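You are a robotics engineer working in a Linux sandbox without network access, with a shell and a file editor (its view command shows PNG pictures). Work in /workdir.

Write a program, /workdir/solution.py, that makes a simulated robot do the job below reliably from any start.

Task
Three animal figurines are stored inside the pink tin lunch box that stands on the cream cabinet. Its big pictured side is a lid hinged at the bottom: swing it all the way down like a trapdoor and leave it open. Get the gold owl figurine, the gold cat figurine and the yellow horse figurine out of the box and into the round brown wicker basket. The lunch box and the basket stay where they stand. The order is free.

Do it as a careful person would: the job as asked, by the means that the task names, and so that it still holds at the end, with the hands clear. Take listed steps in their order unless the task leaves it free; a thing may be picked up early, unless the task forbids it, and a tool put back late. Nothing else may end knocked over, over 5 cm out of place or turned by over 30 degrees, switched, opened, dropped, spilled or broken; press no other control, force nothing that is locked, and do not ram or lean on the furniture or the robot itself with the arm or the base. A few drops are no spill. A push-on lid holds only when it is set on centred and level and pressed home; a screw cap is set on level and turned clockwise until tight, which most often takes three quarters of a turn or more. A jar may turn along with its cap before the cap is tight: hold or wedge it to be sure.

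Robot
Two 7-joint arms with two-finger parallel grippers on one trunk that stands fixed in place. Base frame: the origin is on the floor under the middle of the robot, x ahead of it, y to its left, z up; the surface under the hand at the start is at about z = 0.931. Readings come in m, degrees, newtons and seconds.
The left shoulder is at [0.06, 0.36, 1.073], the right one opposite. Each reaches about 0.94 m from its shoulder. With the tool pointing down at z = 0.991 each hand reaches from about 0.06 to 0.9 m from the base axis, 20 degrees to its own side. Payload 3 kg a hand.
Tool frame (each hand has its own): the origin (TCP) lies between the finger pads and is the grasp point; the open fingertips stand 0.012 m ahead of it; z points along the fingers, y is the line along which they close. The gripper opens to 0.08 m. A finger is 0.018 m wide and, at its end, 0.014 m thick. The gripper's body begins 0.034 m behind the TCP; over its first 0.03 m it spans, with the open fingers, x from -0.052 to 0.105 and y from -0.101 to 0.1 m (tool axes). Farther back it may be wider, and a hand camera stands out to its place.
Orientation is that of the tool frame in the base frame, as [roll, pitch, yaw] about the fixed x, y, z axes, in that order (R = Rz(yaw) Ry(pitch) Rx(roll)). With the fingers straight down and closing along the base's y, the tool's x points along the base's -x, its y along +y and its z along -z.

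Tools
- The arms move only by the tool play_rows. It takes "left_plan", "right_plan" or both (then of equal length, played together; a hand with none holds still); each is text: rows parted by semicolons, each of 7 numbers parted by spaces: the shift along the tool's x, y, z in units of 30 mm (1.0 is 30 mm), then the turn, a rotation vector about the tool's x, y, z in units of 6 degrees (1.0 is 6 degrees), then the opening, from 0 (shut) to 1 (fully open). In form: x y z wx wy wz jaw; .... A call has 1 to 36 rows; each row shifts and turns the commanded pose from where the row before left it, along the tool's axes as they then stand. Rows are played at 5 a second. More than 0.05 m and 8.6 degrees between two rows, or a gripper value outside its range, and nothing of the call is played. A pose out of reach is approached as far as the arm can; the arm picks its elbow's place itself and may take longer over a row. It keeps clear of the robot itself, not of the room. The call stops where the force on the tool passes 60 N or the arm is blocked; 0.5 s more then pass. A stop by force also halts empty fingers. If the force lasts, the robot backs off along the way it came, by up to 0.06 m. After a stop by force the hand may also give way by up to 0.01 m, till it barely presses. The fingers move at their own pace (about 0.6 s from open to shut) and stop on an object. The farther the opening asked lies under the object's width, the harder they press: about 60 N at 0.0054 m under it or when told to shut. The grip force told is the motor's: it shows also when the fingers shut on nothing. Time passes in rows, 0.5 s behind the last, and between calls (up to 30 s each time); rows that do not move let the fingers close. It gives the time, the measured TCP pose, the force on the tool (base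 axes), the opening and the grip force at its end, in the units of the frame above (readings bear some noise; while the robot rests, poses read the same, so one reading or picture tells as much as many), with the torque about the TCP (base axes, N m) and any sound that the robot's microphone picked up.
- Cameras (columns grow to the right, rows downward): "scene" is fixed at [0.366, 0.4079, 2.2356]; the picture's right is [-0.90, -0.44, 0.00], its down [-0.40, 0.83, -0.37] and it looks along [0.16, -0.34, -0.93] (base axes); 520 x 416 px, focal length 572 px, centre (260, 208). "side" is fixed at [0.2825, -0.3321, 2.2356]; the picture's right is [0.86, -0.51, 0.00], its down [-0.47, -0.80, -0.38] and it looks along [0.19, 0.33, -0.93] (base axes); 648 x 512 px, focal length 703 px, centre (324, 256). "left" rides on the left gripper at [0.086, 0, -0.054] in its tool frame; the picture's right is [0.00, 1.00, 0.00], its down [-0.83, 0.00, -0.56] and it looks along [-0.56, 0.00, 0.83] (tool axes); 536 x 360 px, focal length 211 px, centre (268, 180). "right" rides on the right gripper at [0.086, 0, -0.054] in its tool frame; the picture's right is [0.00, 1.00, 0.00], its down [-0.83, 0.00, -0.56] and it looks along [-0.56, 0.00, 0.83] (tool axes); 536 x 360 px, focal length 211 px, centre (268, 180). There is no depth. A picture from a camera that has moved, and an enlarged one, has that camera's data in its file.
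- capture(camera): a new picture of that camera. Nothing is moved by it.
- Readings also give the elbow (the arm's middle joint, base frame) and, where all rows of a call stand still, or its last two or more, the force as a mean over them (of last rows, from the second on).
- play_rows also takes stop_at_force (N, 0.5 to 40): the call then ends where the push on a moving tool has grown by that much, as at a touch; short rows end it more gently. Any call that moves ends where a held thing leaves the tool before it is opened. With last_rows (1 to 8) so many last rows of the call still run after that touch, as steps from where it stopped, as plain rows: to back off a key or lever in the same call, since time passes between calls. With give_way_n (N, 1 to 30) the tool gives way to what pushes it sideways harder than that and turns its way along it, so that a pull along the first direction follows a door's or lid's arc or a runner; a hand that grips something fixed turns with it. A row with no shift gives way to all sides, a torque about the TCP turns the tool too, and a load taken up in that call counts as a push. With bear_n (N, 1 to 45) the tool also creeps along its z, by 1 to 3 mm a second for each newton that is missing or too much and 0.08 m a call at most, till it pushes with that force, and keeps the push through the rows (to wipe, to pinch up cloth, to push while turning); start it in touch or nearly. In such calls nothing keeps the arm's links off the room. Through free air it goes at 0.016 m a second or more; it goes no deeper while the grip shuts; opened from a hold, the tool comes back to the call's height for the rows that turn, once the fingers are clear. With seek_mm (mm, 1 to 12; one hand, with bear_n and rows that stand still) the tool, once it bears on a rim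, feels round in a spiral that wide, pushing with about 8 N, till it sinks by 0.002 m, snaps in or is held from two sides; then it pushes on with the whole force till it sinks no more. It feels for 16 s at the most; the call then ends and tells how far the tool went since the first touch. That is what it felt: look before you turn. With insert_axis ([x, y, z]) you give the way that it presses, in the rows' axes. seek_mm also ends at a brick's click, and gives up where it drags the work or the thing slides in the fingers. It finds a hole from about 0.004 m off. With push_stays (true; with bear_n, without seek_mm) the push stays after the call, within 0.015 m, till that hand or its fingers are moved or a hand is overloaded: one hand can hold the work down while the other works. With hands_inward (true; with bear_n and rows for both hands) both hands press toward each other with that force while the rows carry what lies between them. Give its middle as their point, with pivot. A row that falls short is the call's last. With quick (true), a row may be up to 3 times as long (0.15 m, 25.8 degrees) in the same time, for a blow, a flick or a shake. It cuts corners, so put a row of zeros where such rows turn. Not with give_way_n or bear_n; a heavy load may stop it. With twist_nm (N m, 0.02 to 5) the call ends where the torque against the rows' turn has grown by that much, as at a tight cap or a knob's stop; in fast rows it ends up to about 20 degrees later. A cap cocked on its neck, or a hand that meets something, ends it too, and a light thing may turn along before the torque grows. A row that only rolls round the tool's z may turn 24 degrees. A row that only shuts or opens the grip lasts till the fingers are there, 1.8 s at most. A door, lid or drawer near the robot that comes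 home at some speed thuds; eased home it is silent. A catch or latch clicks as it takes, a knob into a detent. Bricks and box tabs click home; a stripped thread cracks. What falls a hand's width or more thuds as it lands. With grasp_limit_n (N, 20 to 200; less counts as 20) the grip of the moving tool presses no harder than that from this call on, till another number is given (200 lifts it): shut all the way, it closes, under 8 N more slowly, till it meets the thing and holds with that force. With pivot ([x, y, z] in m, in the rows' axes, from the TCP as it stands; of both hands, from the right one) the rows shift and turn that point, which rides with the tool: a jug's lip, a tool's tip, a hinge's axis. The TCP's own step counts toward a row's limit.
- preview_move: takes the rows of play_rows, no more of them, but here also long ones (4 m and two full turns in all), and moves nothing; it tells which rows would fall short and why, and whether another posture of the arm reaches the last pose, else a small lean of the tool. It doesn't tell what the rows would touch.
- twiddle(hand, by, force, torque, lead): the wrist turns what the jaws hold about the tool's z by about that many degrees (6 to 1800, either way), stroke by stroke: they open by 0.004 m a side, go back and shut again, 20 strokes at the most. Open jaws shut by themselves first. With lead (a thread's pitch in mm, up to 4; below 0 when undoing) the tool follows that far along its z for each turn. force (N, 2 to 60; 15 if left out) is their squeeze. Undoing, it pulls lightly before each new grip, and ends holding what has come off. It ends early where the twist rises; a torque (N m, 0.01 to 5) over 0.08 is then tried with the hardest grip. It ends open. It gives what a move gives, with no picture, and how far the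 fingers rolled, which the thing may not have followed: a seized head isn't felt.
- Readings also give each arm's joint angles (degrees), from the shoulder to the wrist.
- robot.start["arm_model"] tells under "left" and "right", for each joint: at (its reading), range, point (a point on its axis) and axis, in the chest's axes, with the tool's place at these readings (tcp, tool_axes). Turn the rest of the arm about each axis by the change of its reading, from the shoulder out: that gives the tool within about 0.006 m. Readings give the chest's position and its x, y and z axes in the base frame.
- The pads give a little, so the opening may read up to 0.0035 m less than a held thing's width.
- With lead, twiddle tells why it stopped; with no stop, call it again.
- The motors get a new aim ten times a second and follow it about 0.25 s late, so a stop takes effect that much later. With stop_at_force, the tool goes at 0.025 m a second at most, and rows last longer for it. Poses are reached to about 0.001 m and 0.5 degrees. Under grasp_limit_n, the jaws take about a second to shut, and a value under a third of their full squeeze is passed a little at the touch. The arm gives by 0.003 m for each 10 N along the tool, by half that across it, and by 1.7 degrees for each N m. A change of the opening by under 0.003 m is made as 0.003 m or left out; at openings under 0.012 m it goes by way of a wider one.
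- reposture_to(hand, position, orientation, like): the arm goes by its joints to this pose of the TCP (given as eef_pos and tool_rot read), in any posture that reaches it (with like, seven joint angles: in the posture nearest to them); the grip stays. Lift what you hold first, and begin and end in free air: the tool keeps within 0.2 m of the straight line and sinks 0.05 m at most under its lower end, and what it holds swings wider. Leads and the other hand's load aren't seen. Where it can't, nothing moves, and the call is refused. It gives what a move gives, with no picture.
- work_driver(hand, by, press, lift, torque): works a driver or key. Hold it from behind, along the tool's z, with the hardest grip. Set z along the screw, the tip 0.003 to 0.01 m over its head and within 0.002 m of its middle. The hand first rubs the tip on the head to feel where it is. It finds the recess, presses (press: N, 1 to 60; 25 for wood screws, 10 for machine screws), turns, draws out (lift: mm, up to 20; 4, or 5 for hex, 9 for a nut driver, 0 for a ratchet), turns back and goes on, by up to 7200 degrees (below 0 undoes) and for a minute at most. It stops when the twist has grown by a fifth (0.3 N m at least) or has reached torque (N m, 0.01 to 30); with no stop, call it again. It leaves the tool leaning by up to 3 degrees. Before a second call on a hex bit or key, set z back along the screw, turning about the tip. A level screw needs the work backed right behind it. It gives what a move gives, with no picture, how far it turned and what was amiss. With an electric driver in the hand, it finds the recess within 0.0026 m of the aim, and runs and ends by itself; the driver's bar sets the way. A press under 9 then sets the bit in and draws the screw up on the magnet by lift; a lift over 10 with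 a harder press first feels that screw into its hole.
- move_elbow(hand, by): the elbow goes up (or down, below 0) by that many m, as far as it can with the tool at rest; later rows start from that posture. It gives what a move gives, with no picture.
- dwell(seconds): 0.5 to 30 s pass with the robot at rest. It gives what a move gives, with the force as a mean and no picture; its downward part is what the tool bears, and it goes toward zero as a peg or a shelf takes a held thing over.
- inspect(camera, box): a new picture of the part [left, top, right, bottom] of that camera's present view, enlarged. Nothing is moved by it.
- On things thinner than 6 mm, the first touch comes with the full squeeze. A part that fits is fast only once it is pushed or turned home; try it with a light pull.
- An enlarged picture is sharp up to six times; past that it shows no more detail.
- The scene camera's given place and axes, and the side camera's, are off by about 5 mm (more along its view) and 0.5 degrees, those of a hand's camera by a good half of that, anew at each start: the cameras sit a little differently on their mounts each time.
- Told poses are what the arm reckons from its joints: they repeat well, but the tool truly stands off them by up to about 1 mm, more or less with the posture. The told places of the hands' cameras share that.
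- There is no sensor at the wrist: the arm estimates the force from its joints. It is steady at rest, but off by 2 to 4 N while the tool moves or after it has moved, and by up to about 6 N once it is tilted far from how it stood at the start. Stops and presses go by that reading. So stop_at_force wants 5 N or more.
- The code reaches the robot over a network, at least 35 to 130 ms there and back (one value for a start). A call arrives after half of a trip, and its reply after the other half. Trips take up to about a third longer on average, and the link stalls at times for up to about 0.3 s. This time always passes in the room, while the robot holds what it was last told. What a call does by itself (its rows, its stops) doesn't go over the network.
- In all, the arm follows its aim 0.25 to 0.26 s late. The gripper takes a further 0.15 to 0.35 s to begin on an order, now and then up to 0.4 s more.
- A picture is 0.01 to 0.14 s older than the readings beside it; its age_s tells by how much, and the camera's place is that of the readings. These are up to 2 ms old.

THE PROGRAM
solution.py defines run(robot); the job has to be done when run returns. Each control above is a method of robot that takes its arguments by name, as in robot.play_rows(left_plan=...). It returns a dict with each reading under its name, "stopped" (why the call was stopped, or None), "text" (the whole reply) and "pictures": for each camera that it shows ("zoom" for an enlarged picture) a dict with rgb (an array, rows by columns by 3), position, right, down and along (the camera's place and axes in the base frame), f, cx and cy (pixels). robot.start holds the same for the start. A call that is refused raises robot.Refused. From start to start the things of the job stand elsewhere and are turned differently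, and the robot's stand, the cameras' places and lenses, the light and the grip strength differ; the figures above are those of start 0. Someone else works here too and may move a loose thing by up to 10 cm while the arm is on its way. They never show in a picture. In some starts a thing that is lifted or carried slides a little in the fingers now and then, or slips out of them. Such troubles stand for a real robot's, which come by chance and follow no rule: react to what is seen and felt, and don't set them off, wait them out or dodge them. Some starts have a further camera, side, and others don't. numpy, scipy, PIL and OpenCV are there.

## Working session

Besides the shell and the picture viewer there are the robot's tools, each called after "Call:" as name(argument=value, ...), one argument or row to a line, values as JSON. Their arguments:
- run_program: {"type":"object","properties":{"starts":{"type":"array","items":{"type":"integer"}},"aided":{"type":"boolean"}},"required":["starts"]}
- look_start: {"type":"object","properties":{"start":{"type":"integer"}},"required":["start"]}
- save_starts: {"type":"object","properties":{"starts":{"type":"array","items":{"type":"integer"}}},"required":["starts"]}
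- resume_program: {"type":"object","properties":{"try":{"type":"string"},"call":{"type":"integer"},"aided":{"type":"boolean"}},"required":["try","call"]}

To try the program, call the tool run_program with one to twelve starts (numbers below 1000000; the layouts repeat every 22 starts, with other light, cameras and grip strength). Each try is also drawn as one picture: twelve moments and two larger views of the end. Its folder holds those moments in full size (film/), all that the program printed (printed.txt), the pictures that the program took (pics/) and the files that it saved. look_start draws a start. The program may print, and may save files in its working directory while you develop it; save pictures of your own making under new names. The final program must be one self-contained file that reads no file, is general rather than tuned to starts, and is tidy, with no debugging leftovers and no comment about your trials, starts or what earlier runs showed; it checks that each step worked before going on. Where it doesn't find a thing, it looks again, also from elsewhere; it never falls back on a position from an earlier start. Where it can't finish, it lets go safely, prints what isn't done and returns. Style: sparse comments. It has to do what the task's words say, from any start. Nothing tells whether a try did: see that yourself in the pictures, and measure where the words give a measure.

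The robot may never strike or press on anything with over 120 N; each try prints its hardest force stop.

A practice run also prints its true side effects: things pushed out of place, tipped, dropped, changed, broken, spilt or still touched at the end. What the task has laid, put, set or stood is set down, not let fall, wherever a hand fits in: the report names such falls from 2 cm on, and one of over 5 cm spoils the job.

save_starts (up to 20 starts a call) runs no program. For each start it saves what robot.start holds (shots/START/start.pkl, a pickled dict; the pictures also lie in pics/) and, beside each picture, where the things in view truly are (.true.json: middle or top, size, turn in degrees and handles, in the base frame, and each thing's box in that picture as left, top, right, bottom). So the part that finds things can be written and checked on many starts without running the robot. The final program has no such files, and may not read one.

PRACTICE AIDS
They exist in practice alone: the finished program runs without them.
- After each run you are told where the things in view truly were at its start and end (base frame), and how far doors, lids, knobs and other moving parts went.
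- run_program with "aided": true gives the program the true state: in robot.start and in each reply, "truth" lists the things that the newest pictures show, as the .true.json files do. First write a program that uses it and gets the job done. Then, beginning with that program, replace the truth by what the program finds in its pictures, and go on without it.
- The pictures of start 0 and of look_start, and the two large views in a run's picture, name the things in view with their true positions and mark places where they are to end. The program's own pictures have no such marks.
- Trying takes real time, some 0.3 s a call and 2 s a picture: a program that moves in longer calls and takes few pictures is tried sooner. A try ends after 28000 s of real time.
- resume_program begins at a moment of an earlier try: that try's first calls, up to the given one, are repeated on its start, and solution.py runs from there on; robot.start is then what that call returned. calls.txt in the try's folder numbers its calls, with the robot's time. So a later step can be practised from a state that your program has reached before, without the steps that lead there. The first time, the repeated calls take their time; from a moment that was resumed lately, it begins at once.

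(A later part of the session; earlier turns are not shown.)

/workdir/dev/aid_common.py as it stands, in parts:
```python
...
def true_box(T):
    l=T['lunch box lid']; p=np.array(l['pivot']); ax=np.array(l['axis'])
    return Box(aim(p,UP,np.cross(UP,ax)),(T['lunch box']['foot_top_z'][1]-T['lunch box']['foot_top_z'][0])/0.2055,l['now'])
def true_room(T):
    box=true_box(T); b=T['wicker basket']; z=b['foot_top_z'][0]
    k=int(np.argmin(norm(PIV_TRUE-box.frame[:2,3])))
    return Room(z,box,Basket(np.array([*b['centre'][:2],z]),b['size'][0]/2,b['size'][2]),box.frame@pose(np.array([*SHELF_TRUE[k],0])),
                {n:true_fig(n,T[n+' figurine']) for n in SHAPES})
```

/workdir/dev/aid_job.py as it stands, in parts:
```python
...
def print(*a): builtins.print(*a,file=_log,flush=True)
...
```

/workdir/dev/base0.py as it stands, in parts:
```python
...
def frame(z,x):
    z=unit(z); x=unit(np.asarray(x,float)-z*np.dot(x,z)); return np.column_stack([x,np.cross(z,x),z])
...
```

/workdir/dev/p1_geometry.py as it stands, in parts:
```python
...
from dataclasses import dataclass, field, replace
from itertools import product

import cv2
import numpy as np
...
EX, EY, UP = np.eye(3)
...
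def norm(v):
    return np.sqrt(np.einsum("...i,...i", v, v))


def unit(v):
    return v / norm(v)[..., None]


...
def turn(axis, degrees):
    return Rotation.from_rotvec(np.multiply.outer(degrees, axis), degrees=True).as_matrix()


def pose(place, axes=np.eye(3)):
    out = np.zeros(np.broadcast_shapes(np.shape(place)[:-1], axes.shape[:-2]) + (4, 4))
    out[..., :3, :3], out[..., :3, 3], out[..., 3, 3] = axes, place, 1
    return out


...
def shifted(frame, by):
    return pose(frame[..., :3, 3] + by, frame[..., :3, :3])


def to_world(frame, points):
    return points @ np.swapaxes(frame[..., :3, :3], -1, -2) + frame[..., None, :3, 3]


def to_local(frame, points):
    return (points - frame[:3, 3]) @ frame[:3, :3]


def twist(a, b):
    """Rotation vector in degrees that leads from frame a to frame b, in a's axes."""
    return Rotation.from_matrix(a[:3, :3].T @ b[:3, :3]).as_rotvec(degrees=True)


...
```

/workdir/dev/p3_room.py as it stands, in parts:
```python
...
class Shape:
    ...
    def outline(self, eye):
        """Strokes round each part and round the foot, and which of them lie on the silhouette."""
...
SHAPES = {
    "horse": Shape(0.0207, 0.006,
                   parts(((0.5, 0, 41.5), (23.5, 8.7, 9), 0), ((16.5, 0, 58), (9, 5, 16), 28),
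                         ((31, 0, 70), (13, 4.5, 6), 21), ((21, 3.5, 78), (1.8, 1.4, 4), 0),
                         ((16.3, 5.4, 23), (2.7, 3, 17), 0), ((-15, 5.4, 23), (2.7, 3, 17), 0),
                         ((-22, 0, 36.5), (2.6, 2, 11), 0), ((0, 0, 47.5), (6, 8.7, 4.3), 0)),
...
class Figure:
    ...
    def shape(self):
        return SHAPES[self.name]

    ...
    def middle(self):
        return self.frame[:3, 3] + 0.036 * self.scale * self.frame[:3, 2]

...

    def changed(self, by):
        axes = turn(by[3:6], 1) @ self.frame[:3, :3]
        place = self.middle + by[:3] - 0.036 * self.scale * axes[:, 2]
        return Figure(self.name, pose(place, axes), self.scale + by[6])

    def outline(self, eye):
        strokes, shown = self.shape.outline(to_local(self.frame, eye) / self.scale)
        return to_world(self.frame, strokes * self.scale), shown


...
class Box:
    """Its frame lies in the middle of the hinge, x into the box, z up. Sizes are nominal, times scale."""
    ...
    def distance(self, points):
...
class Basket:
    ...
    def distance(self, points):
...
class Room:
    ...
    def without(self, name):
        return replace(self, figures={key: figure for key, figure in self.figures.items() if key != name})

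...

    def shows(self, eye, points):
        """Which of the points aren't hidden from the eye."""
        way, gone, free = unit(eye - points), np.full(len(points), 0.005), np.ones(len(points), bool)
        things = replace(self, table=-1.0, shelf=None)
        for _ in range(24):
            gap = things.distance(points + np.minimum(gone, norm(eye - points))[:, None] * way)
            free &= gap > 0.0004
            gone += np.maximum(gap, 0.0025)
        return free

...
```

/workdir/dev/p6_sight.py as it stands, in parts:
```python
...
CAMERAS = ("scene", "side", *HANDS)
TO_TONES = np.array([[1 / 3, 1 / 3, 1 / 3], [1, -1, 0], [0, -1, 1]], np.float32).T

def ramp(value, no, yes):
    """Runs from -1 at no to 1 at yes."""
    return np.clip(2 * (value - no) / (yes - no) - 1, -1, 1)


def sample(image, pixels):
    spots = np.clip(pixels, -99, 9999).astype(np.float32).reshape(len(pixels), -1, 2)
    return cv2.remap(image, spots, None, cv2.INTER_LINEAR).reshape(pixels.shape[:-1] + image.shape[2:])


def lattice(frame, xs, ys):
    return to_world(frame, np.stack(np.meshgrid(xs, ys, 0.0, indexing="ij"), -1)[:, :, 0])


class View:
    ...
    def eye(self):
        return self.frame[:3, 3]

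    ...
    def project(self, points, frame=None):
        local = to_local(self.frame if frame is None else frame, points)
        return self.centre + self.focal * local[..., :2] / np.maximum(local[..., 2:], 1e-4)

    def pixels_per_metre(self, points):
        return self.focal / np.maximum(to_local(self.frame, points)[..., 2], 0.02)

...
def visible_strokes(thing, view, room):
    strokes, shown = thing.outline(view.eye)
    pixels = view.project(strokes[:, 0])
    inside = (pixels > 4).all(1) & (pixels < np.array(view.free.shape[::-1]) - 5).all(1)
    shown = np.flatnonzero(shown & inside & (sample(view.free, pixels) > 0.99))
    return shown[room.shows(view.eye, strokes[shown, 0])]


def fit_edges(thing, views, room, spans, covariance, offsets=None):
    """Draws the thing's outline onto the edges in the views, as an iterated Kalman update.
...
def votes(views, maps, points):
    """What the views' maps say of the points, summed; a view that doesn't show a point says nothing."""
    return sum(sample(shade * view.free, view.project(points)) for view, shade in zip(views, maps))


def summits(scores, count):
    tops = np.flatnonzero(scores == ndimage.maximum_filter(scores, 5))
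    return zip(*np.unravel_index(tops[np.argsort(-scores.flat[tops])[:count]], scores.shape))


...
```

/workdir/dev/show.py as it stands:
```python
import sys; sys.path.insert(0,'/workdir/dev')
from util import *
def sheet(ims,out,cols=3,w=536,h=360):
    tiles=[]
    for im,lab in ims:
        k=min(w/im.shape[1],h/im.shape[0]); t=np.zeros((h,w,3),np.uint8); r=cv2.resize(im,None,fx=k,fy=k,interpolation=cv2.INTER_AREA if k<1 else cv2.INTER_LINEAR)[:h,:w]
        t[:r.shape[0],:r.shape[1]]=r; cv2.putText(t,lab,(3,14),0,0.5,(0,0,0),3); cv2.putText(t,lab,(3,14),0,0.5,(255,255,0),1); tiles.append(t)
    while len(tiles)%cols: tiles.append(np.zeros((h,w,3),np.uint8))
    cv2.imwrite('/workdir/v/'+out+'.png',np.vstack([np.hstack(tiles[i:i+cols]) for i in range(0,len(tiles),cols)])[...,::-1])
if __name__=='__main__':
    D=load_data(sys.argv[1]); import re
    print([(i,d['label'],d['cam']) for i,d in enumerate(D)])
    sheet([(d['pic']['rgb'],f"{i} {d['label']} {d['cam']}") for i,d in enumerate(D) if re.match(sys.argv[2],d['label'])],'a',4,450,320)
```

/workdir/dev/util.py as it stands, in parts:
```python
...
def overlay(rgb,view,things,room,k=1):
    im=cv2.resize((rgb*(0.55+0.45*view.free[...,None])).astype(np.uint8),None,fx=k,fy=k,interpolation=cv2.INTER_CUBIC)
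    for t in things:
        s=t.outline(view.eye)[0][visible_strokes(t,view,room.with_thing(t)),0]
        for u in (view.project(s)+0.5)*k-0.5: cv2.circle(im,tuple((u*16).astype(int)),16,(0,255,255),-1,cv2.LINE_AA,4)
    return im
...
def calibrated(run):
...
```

View /workdir/v/a.png

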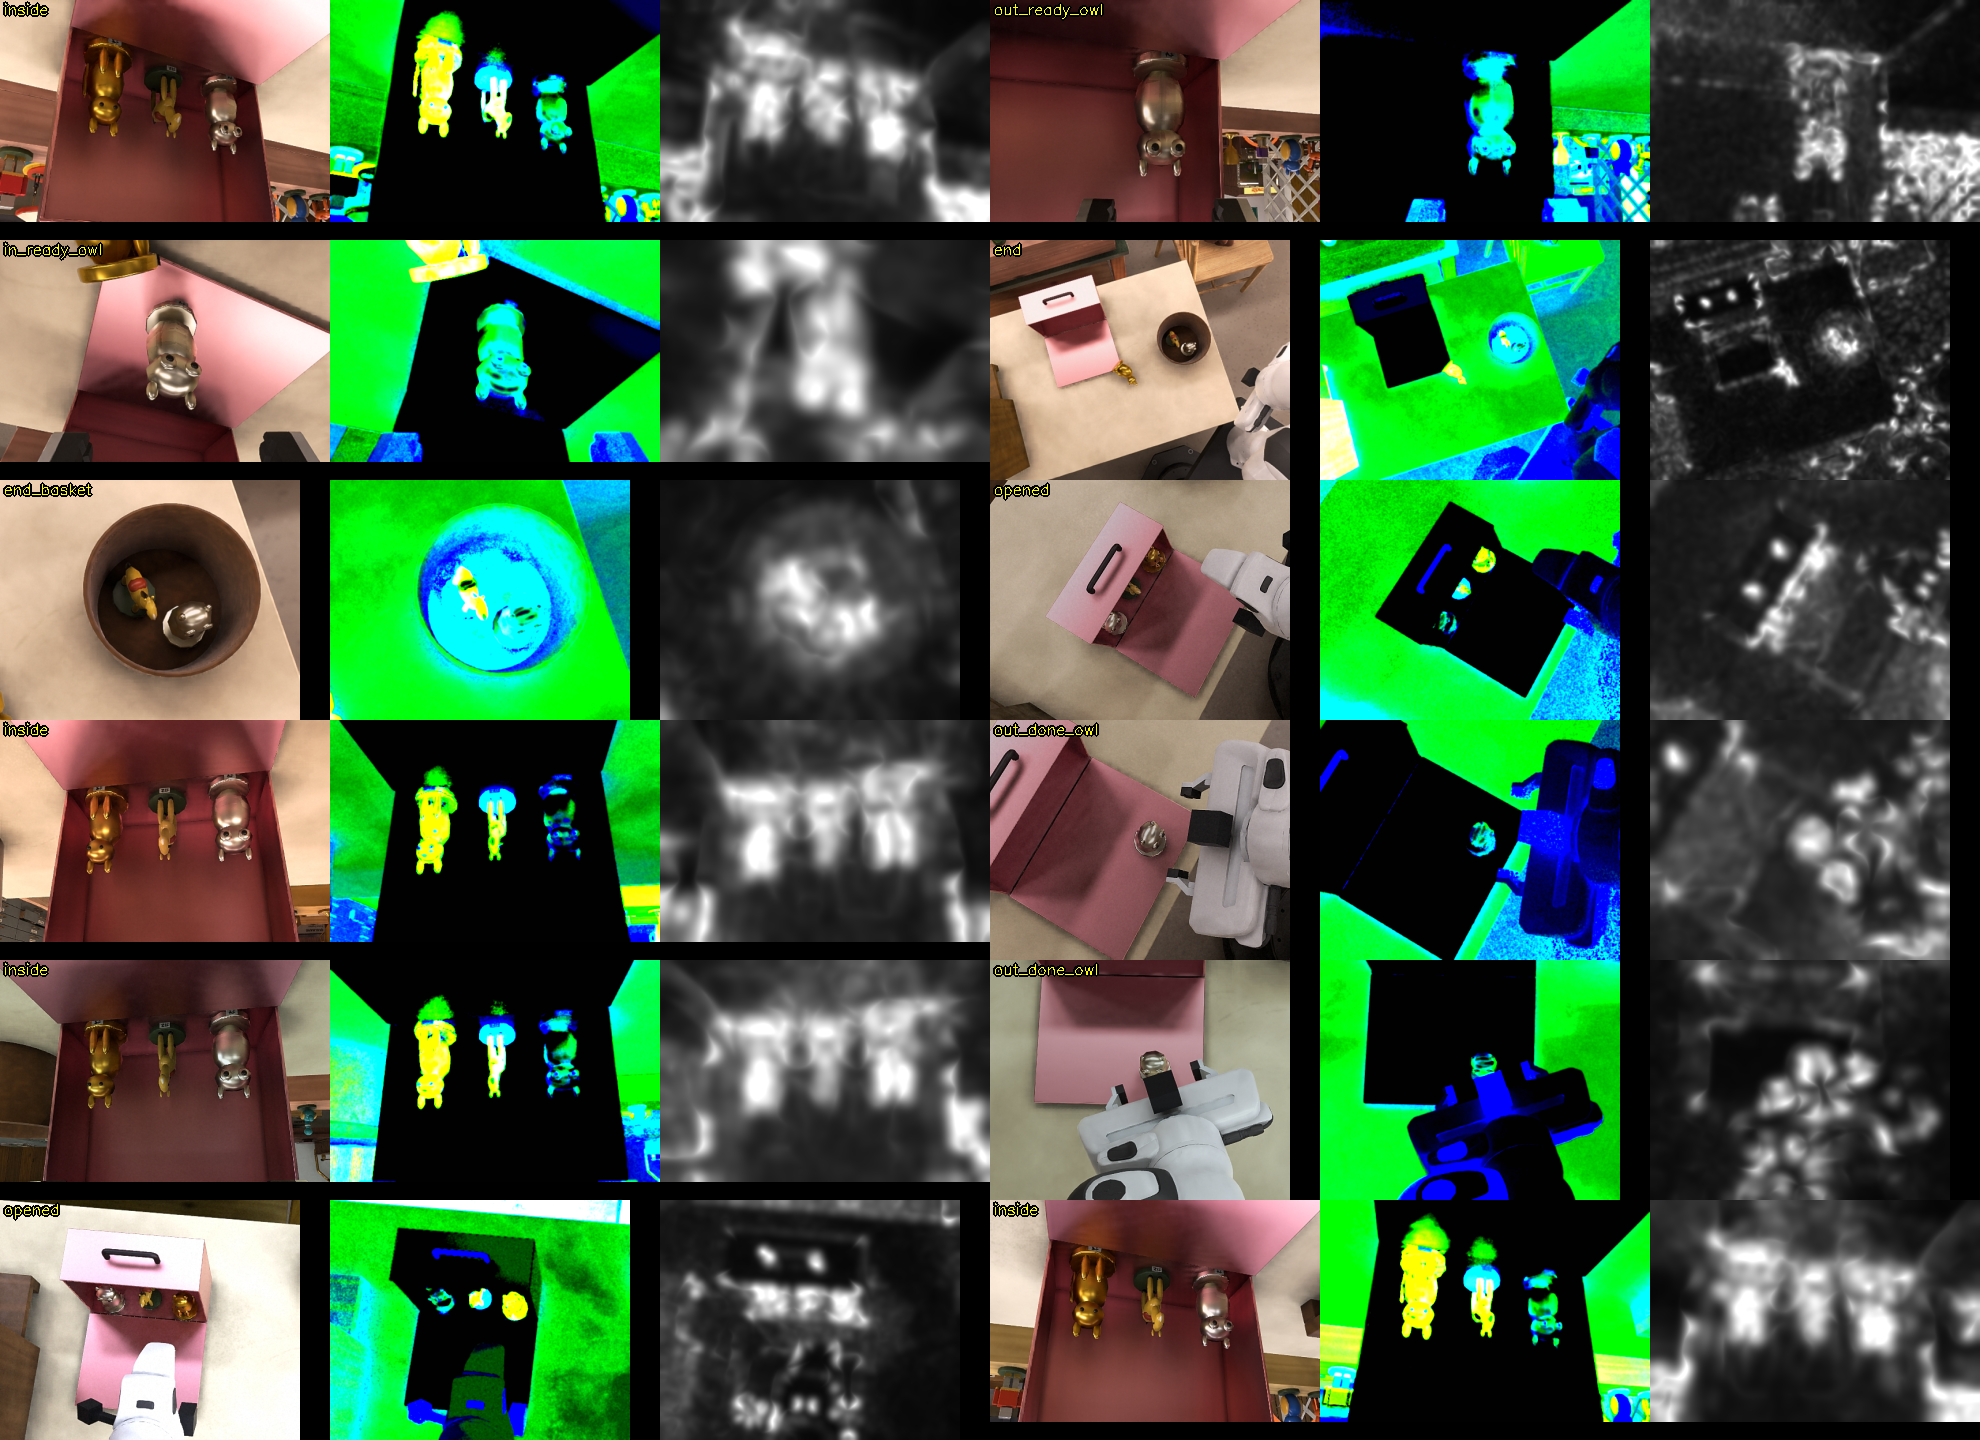

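```bash
cd /workdir && export OMP_NUM_THREADS=1 && python - <<'E'
p='/workdir/dev/p3_room.py'; s=open(p).read()
s=s.replace('''    def shows(self, eye, points):''','''    def level(self, points):
        """Height of what a thing at each of the points would rest on."""
        x, y, _ = np.moveaxis(to_local(self.box.frame, points) / self.box.scale, -1, 0)
        on_tin = np.where(x > 0, 0.002, Box.HINGE + 0.001 - x * np.cos(np.radians(self.box.angle)))
        height = np.where((np.abs(y) < Box.HALF) & (x > -Box.LID) & (x < Box.BACK), on_tin, 0)
        in_basket = norm((points - self.basket.foot)[..., :2]) < self.basket.radius
        return self.table + np.where(in_basket, Basket.FLOOR, height)

    def shows(self, eye, points):''')
open(p,'w').write(s)
p='/workdir/dev/p6_sight.py'; s=open(p).read()
s+='''def clues(view, name, room, place):
    """Per pixel: how much it looks like the figurine, and the direction of the edge there (as a doubled angle)."""
    size = view.free.shape[::-1]
    per_mm = view.pixels_per_metre(place) / 1000
    shrink = min(1.3 / per_mm, 1)
    tones = cv2.resize(view.tones, None, fx=shrink, fy=shrink, interpolation=cv2.INTER_AREA)
    per_mm *= shrink
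    down, across = np.gradient(tones * np.float32((1, 1.5, 1.5)), axis=(0, 1))
    strength = (across ** 2 + down ** 2).sum(-1)
    edges = np.dstack([(across ** 2 - down ** 2).sum(-1), 2 * (across * down).sum(-1)]) / (strength[..., None] + 0.003)
    light, red, blue = cv2.split(tones)
    yellow = ramp(blue, -0.25, -0.5)
    green = np.minimum(ramp(red, 0, -0.1), ramp(light, -0.5, -0.8))
    if name == "owl":
        busy = np.uint8(np.clip(np.sqrt(strength) * per_mm * 2000, 0, 255))
        look = np.minimum(ramp(cv2.medianBlur(busy, 2 * int(3 + 4 * per_mm) + 1) / 2000, 0.025, 0.06), -yellow)
    else:
        look = yellow if name == "cat" else np.maximum(yellow, green)
    maps = cv2.resize(np.dstack([look, cv2.GaussianBlur(edges, (0, 0), per_mm)]).astype(np.float32), size)
    free = view.free.copy()
    for other in room.without(name).figures.values():
        for ball in other.balls():
            radius = (ball[3] + 0.001) * view.pixels_per_metre(ball[:3])
            cv2.circle(free, view.project(ball[:3]).clip(-9999, 9999).astype(int), int(radius), 0, -1)
    return maps * free[..., None]


def likeness(figure, views, maps, shifts, room=None):
    """How well the figurine, at each of the shifts, agrees with the views."""
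    total, count = np.zeros(len(shifts)), 0
    for view, seen in zip(views, maps):
        strokes, shown = figure.outline(view.eye)
        strokes = strokes[visible_strokes(figure, view, room) if room else shown]
        if len(strokes) < 20:
            continue
        ends = view.project(strokes)
        x, y = unit(ends[:, 1] - ends[:, 0]).T
        outward = np.column_stack([-y, x]) * np.maximum(0.0025 * view.pixels_per_metre(figure.middle), 2)
        pixels = view.project(strokes[:, 0] + shifts[:, None])
        on, inside, outside = (sample(seen, pixels + way * outward) for way in (0, -1, 1.5))
        core = sample(seen, view.project(figure.balls()[12:, :3] + shifts[:, None]))[..., 0].mean(1)
        total += (on[..., 1] * (y * y - x * x) - on[..., 2] * 2 * x * y
                  + 0.2 * (inside[..., 0] - outside[..., 0]) + 0.15 * core[:, None]).sum(1)
        count += len(strokes)
    return total / (count + 15)


def stances(name, scale):
    """The figurine standing and lying in all directions, on the level 0 and with its middle over the origin."""
    def laid(axes):
        figure = Figure(name, pose(np.zeros(3), axes), scale)
        balls = figure.balls()
        return Figure(name, pose((*-figure.middle[:2], (balls[:, 3] - balls[:, 2]).max()), axes), scale)

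    def height(figure):
        return figure.middle[2]

    lying = [min((laid(turn(EY, tilt) @ turn(UP, roll)) for tilt in range(70, 115, 3)), key=height)
             for roll in ((75, 115, -75, -115) if name == "horse" else (0, 90, 180, 270))]
    return [laid(turn(UP, yaw) @ figure.frame[:3, :3])
            for figure in (laid(np.eye(3)), *lying) for yaw in range(0, 360, 15)]


def refine_figure(figure, views, maps, room, play):
    """Fits the figurine to the edges; play is how far its height and tilt may be off, 1 being about right."""
    loose = play * (1 if figure.upright else 3)
    spread = np.diag([0.006, 0.006, 0.0006 * loose, loose, loose, 15, 0.012]) ** 2
    if not figure.upright:
        spread[3:6, 3:6] += 400 * np.outer(figure.frame[:3, 2], figure.frame[:3, 2])
    figure = fit_edges(figure, views, room, (0.004, 0.003, 0.003, 0.002), spread)[0]
    return likeness(figure, views, maps, np.zeros((1, 3)), room.without(figure.name))[0], figure


def find_figure(name, scale, views, room, around, radius):
    """Searches the surfaces round a place. Returns the best likeness and the figurine that has it."""
    maps = [clues(view, name, room, around) for view in views]
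    floor = lattice(pose(around), *[np.arange(-radius, radius, 0.005)] * 2)
    floor[..., 2] = room.level(floor)
    looks = [np.maximum(seen[..., 0], -0.4) for seen in maps]
    heat = cv2.GaussianBlur(sum(votes(views, looks, floor + z * UP) for z in (0.012, 0.025, 0.04)), (0, 0), 2)
    heat[room.without(name).distance(floor + 0.02 * UP, floors=False) < 0.005] = -99
    shifts = lattice(np.eye(4), *[np.arange(-6, 7) * 0.0035] * 2).reshape(-1, 3)
    guesses = []
    for (i, j), figure in product(summits(heat, 3), stances(name, scale)):
        figure = replace(figure, frame=shifted(figure.frame, floor[i, j]))
        scores = likeness(figure, views, maps, shifts)
        guesses.append((scores.max(), replace(figure, frame=shifted(figure.frame, shifts[scores.argmax()]))))
    guesses.sort(key=lambda guess: -guess[0])
    return max((refine_figure(figure, views, maps, room, 1) for _, figure in guesses[:4]), key=lambda fit: fit[0])


'''
open(p,'w').write(s)
E
cat > dev/t6.py <<'E'
import sys,time,re; sys.path.insert(0,'/workdir/dev')
from show import *
L=[]
def head(f): return to_world(f.frame,f.scale*np.array([f.shape.grips[0].point]))[0]
for run in sys.argv[1:]:
    D=calibrated(run)
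    def test(lab,X,n,around,radius,known):
        room=true_room(X[-1]['truth']); t=room.figures[n]; room.figures={k:room.figures[k] for k in known}; t0=time.process_time()
        if around is None: around=t.middle+(0.03,-0.02,0)
        sc,f=find_figure(n,1.0,[d['view'] for d in X],room,around,radius)
        print(run[-2:],lab,n,'%.2f'%sc,((head(f)-head(t))*1000).round(1),twist(t.frame,f.frame).round(),'%.3f %.1fs'%(f.scale-t.scale,time.process_time()-t0))
        if lab=='lost' or norm(head(f)-head(t))>0.004: L.extend((overlay(d['pic']['rgb'],d['view'],[f],room),d['label']) for d in X)
    X=[d for d in D if d['label']=='inside']; b=true_box(X[0]['truth']); known=[]
    for n in ('cat','horse','owl'): test('box',X,n,to_world(b.frame,np.array([[0.03,0,0.04]]))[0],0.11,known); known.append(n)
    for n in SHAPES:
        for lab in('out_ready_','in_ready_'):
            X=[d for d in D if d['label']==lab+n]
            if X: test(lab,X,n,None,0.08,[k for k in SHAPES if k!=n])
        X=[d for d in D if d['label']=='lost_'+n]
        if X: test('lost',X,n,None,0.25,[k for k in SHAPES if k!=n]); print(X[-1]['truth'][n+' figurine'])
        X=[d for d in D if d['label']=='end_basket']
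        if X: test('end',X,n,true_room(X[0]['truth']).basket.foot,0.07,[])
if L: sheet(L[:16],'a',4,480,330)
E
python dev/t6.py 007_start63 007_start49
```

```text
63 box cat 0.81 [ 1.4 -0.8 -0.3] [-0.  0.  1.] 0.004 1.4s
63 box horse 0.70 [-0.   0.6 -0.3] [-0. -0.  1.] -0.001 1.7s
63 box owl 0.65 [-2.   1.5  2.3] [-0.  0.  5.] -0.009 1.5s
63 out_ready_ horse 0.00 [ 33.3  14.2 -15.9] [ 0.  0. 43.] -0.412 0.8s
63 in_ready_ horse 0.67 [-2.5  2.   0.7] [ 0. -0. -0.] -0.003 0.9s
63 end horse 0.58 [-7.3  6.8 -0.5] [ 0. -0. -4.] -0.009 0.8s
63 out_ready_ cat 0.68 [ 12.8 -15.8  -1.1] [  0.  -0. -12.] -0.002 0.9s
63 in_ready_ cat 0.64 [ 0.8 -1.1  0.4] [ 0. -0.  5.] -0.006 0.9s
63 lost cat 0.76 [-13.1   9.1 -34.5] [-42. 105. -88.] -0.007 2.7s
{'name': 'cat figurine', 'centre': [0.543, -0.309, 0.956], 'size': [0.048, 0.046, 0.091], 'yaw': -54.0, 'tilt': 105, 'foot_top_z': [0.915, 0.996]}
63 end cat 0.35 [ -53.4 -166.5   21.5] [-0. -0. 98.] -0.007 0.7s
63 out_ready_ owl 0.00 [110.5  52.8 -61.8] [ 65. -76.  61.] -0.417 0.6s
63 in_ready_ owl 0.47 [ 49.8   1.5 -46.8] [ 85. -44. -40.] -0.000 0.8s
63 end owl 0.60 [-6.3  4.   0. ] [ 0.  0. -3.] 0.001 0.6s
49 box cat 0.74 [ 1.7  0.3 -0.3] [-0.  1.  1.] 0.006 1.7s
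49 box horse 0.60 [-1.2  0.2 -0. ] [-0. -0.  0.] 0.007 1.8s
49 box owl 0.66 [1.2 0.8 0.1] [-0.  0.  0.] 0.014 1.6s
49 out_ready_ horse 0.65 [-4.4  0.9 -0.3] [ 0. -0. -0.] 0.009 1.0s
49 in_ready_ horse 0.66 [1.2 0.3 0.8] [-0. -0. -3.] 0.007 0.9s
49 end horse 0.38 [-20.8 -32.7   0.5] [ -0.   0. -70.] 0.007 0.8s
49 out_ready_ cat 0.64 [12.  -4.6 -0.2] [0. 0. 2.] 0.010 0.8s
49 in_ready_ cat 0.66 [ 1.2 -0.2  1.1] [ 0. -0. -2.] 0.006 0.9s
49 end cat 0.57 [ -0.3 -15.3  -0.2] [ 0. -0.  1.] -0.002 0.7s
49 out_ready_ owl 0.58 [-2.7 -1.2  2.1] [   0.   -0. -132.] -0.007 0.8s
49 in_ready_ owl 0.65 [ 0.2 -0.9  0.3] [ 0. -0.  2.] 0.011 0.8s
49 end owl 0.38 [-29.3 -27.7 -45.5] [  -5. -122.  113.] 0.006 0.6s
```

View /workdir/v/a.png

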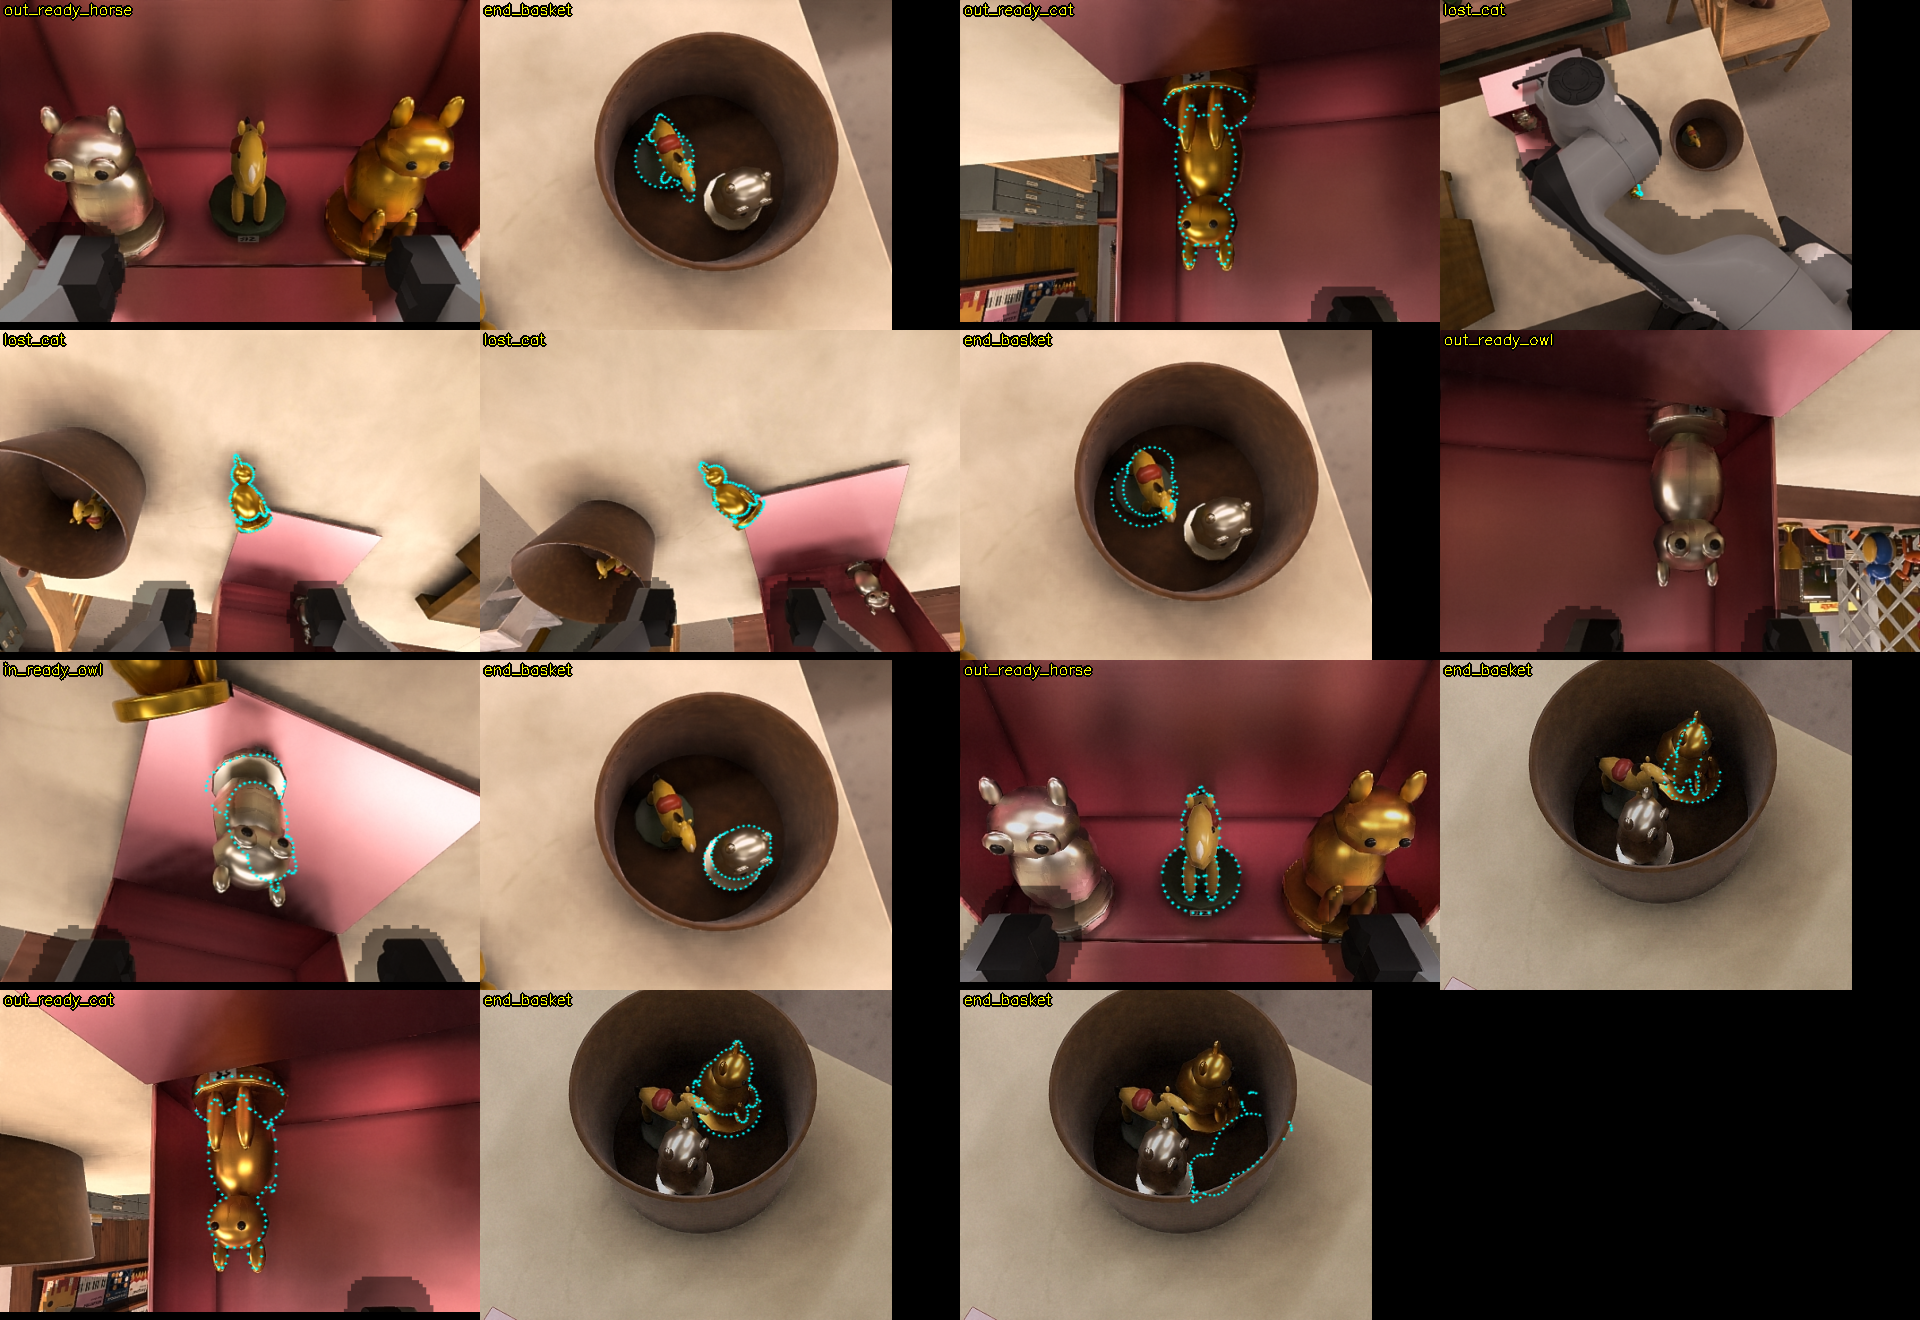

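```bash
cd /workdir && export OMP_NUM_THREADS=1 && python - <<'E'
p='/workdir/dev/p6_sight.py'; s=open(p).read()
a=s.index('def stances(')
s=s[:a]+'''def stances(name, scale, upright):
    """The figurine standing or lying in all directions, on the level 0 and with its middle over the origin."""
    def laid(axes):
        figure = Figure(name, pose(np.zeros(3), axes), scale)
        balls = figure.balls()
        return figure.shifted((*-figure.middle[:2], (balls[:, 3] - balls[:, 2]).max()))

    def lying(roll):
        return min((laid(turn(EY, tilt) @ turn(UP, roll)) for tilt in range(70, 115, 3)), key=lambda f: f.middle[2])

    rolls = (75, 115, -75, -115) if name == "horse" else (0, 90, 180, 270)
    return [laid(turn(UP, yaw) @ figure.frame[:3, :3])
            for figure in ([laid(np.eye(3))] if upright else map(lying, rolls)) for yaw in range(0, 360, 15)]


def best_shift(figure, views, maps, step):
    shifts = lattice(np.eye(4), *[np.arange(-6, 7) * step] * 2).reshape(-1, 3)
    scores = likeness(figure, views, maps, shifts)
    return scores.max(), figure.shifted(shifts[scores.argmax()])


def refine_figure(figure, views, maps, room, play=0.006):
    """Fits the figurine to the edges near by. Returns its likeness and the figurine."""
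    loose = 1 if figure.upright else 4
    spread = np.diag([play, play, 0.0007 * loose, loose, loose, 15, 0.012]) ** 2
    spread[3:6, 3:6] += 200 * np.outer(figure.frame[:3, 2], figure.frame[:3, 2])
    figure = fit_edges(figure, views, room, (0.004, 0.003, 0.003, 0.002), spread)[0]
    return likeness(figure, views, maps, np.zeros((1, 3)), room.without(figure.name))[0], figure


def find_figure(name, scale, views, room, around, radius):
    """Searches the surfaces round a place. Returns the best likeness and the figurine that has it."""
    maps = [clues(view, name, room, around) for view in views]
    floor = lattice(pose(around), *[np.arange(-radius, radius, 0.005)] * 2)
    floor[..., 2] = room.level(floor)
    taken = room.without(name).distance(floor + 0.02 * UP, floors=False) < 0.005
    looks, guesses = [np.maximum(seen[..., 0], -0.4) for seen in maps], []
    for upright, heights in ((True, (0.005, 0.025, 0.042, 0.06)), (False, (0.01, 0.02, 0.03))):
        heat = cv2.GaussianBlur(sum(votes(views, looks, floor + z * UP) for z in heights), (0, 0), 2)
        found = [best_shift(figure.shifted(floor[spot]), views, maps, 0.0035)
                 for spot, figure in product(summits(np.where(taken, -99, heat), 3), stances(name, scale, upright))]
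        found = [best_shift(figure, views, maps, 0.002) for _, figure in sorted(found, key=SCORE)[-12:]]
        guesses += sorted(found, key=SCORE)[-3:]
    return max((refine_figure(figure, views, maps, room) for _, figure in guesses), key=SCORE)


'''
s=s.replace('''TO_TONES =''','''SCORE = itemgetter(0)
TO_TONES =''')
open(p,'w').write(s)
p='/workdir/dev/p1_geometry.py'; s=open(p).read()
s=s.replace("from itertools import product\n","from itertools import product\nfrom operator import itemgetter\n"); open(p,'w').write(s)
p='/workdir/dev/p3_room.py'; s=open(p).read()
s=s.replace('''    def changed(self, by):
        axes = turn(by[3:6]''','''    def shifted(self, by):
        return Figure(self.name, shifted(self.frame, by), self.scale)

    def changed(self, by):
        axes = turn(by[3:6]'''); open(p,'w').write(s)
E
cat > dev/t6.py <<'E'
import sys,time,re; sys.path.insert(0,'/workdir/dev')
from show import *
L=[]
def head(f): return to_world(f.frame,f.scale*np.array([f.shape.grips[0].point]))[0]
for run in sys.argv[2:]:
    D=calibrated(run); out=[]
    def rep(lab,X,n,sc,f,t,room):
        e=(head(f)-head(t))*1000; out.append('%s %.2f(%.0f,%.0f,%.0f|%.0f)'%(lab,sc,*e,norm(twist(t.frame,f.frame))))
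        if norm(e)>5: L.extend((overlay(d['pic']['rgb'],d['view'],[f],room),run[-2:]+d['label']) for d in X)
    def test(lab,X,n,around,radius,known):
        room=true_room(X[-1]['truth']); t=room.figures[n]; room.figures={k:room.figures[k] for k in known}
        if around is None: around=t.middle+(0.03,-0.02,0)
        sc,f=find_figure(n,F[n].scale if n in F else 1.0,[d['view'] for d in X],room,around,radius); rep(lab,X,n,sc,f,t,room); return f
    def ref(lab,X,f,play):
        room=true_room(X[-1]['truth']); V=[d['view'] for d in X]; maps=[clues(v,f.name,room,f.middle) for v in V]
        rep(lab,X,f.name,*refine_figure(f,V,maps,room,play),room.figures[f.name],room)
    X=[d for d in D if d['label']=='inside']; b=true_box(X[0]['truth']); F={}
    for n in ('cat','horse','owl'): F[n]=test('box',X,n,to_world(b.frame,np.array([[0.03,0,0.04]]))[0],0.11,list(F))
    print(run[-2:],*out)
    for n in SHAPES:
        out=[]; G=lambda lab:[d for d in D if d['label']==lab+n]; o=[k for k in SHAPES if k!=n]
        ref('outr',G('out_ready_'),F[n],0.003)
        if G('in_ready_'): test('lid',G('out_done_')+G('in_ready_'),n,None,0.2,o); ref('inr',G('in_ready_'),true_room(G('in_ready_')[0]['truth']).figures[n].shifted((0.002,0.002,0)),0.003)
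        if G('in_done_'): test('bask',G('in_done_'),n,None,0.2,o)
        print('   ',n,*out)
if L: sheet(L[:16],sys.argv[1],4,480,330)
E
(python dev/t6.py a 006_start3 007_start{44,49,51} > /tmp/o1 & python dev/t6.py b 007_start{52,56,62,63} > /tmp/o2; wait; cat /tmp/o1 /tmp/o2)
```

```text
t3 box 0.75(-0,-0,0|1) box 0.65(-1,0,0|0) box 0.69(-0,1,0|1)
    horse outr 0.77(-2,0,-1|0) lid 0.58(-4,-0,1|1) inr 0.68(-0,-0,-0|1) bask 0.45(-5,1,1|0)
    cat outr 0.70(0,0,-1|2) lid 0.70(-1,0,-0|1) inr 0.73(1,0,-0|5) bask 0.33(275,93,-54|141)
    owl outr 0.62(2,2,0|3) lid 0.68(0,-1,-0|1) inr 0.78(0,-0,-0|1) bask 0.68(1,4,1|57)
44 box 0.69(1,-0,-1|0) box 0.64(-1,-0,-1|0) box 0.34(45,25,-46|157)
    horse outr 0.75(-1,0,-1|0) lid 0.72(-1,1,2|2) inr 0.67(2,1,0|0) bask 0.70(-2,-0,1|1)
    cat outr 0.58(2,-0,-0|3) lid 0.79(0,-0,1|2) inr 0.68(2,-0,0|1) bask 0.53(1,0,1|2)
    owl outr 0.23(47,22,-46|160)
49 box 0.74(2,0,-0|1) box 0.60(-1,0,0|0) box 0.67(1,1,0|1)
    horse outr 0.67(-3,1,-0|0) lid 0.38(-2,0,1|1) inr 0.67(2,0,0|0) bask 0.65(1,-1,0|2)
    cat outr 0.62(2,-1,-0|2) lid 0.56(1,0,1|3) inr 0.63(1,-1,0|1) bask 0.55(1,-1,0|5)
    owl outr 0.59(1,-0,0|6) lid 0.58(0,-1,0|3) inr 0.63(0,-1,0|2) bask 0.40(1,-0,0|1)
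51 box 0.69(0,0,1|2) box 0.63(-2,-0,0|1) box 0.32(-11,28,-43|164)
    horse outr 0.78(1,-0,0|1) lid 0.60(-2,1,1|2) inr 0.75(-1,1,0|0) bask 0.31(178,120,-3|10)
    cat outr 0.66(2,-0,1|3) lid 0.73(-0,1,1|3) inr 0.83(1,3,-0|1) bask 0.44(292,56,-44|99)
    owl outr 0.14(-10,28,-42|161) lid 0.60(-1,0,1|2) inr 0.61(1,2,0|3) bask 0.33(-5,5,3|11)
52 box 0.80(0,0,-0|14) box 0.74(-1,-0,-0|1) box 0.69(-1,1,0|0)
    horse outr 0.84(0,-0,0|1) lid 0.83(-2,-1,1|1) inr 0.77(3,1,0|1) bask 0.48(164,124,-56|119)
    cat outr 0.81(2,0,0|8) lid 0.84(-0,1,0|7) inr 0.71(1,0,0|1) bask 0.82(1,-1,1|1)
    owl outr 0.62(0,0,0|3)
56 box 0.79(1,-0,-0|1) box 0.70(-1,0,-0|0) box 0.64(1,0,-0|1)
    horse outr 0.81(-0,1,-0|1) lid 0.58(-2,0,1|1) inr 0.73(1,-0,0|1) bask 0.22(-4,161,-2|44)
    cat outr 0.76(2,-1,-1|4) lid 0.67(0,-0,-0|4) inr 0.75(2,-1,-0|2) bask 0.76(-1,-0,0|2)
    owl outr 0.58(2,-0,0|1) lid 0.71(-0,0,0|1) inr 0.87(-0,1,-0|1) bask 0.70(2,3,1|20)
62 box 0.79(2,-1,-1|1) box 0.70(-1,-0,-0|1) box 0.63(1,0,-2|12)
    horse outr 0.80(-1,-0,0|1) lid 0.78(-2,1,3|1) inr 0.71(2,-0,0|1) bask 0.78(-1,0,-0|0)
    cat outr 0.71(1,-1,-0|1) lid 0.80(1,-0,1|1) inr 0.74(1,-0,1|1) bask 0.67(1,-0,-1|0)
    owl outr 0.56(1,0,-1|5)
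63 box 0.81(1,-1,-0|1) box 0.71(-0,1,-0|1) box 0.65(2,0,-0|1)
    horse outr 0.76(-343,197,-13|175) lid 0.62(-2,2,1|1) inr 0.56(-0,1,-0|0) bask 0.70(-3,2,-0|0)
    cat outr 0.77(2,-1,0|1) lid 0.69(1,0,1|2) inr 0.66(1,-1,0|1)
    owl outr 0.59(-215,308,-13|161) lid 0.67(-2,1,1|24) inr 0.62(3,-0,0|0) bask 0.31(212,-188,-5|83)
```

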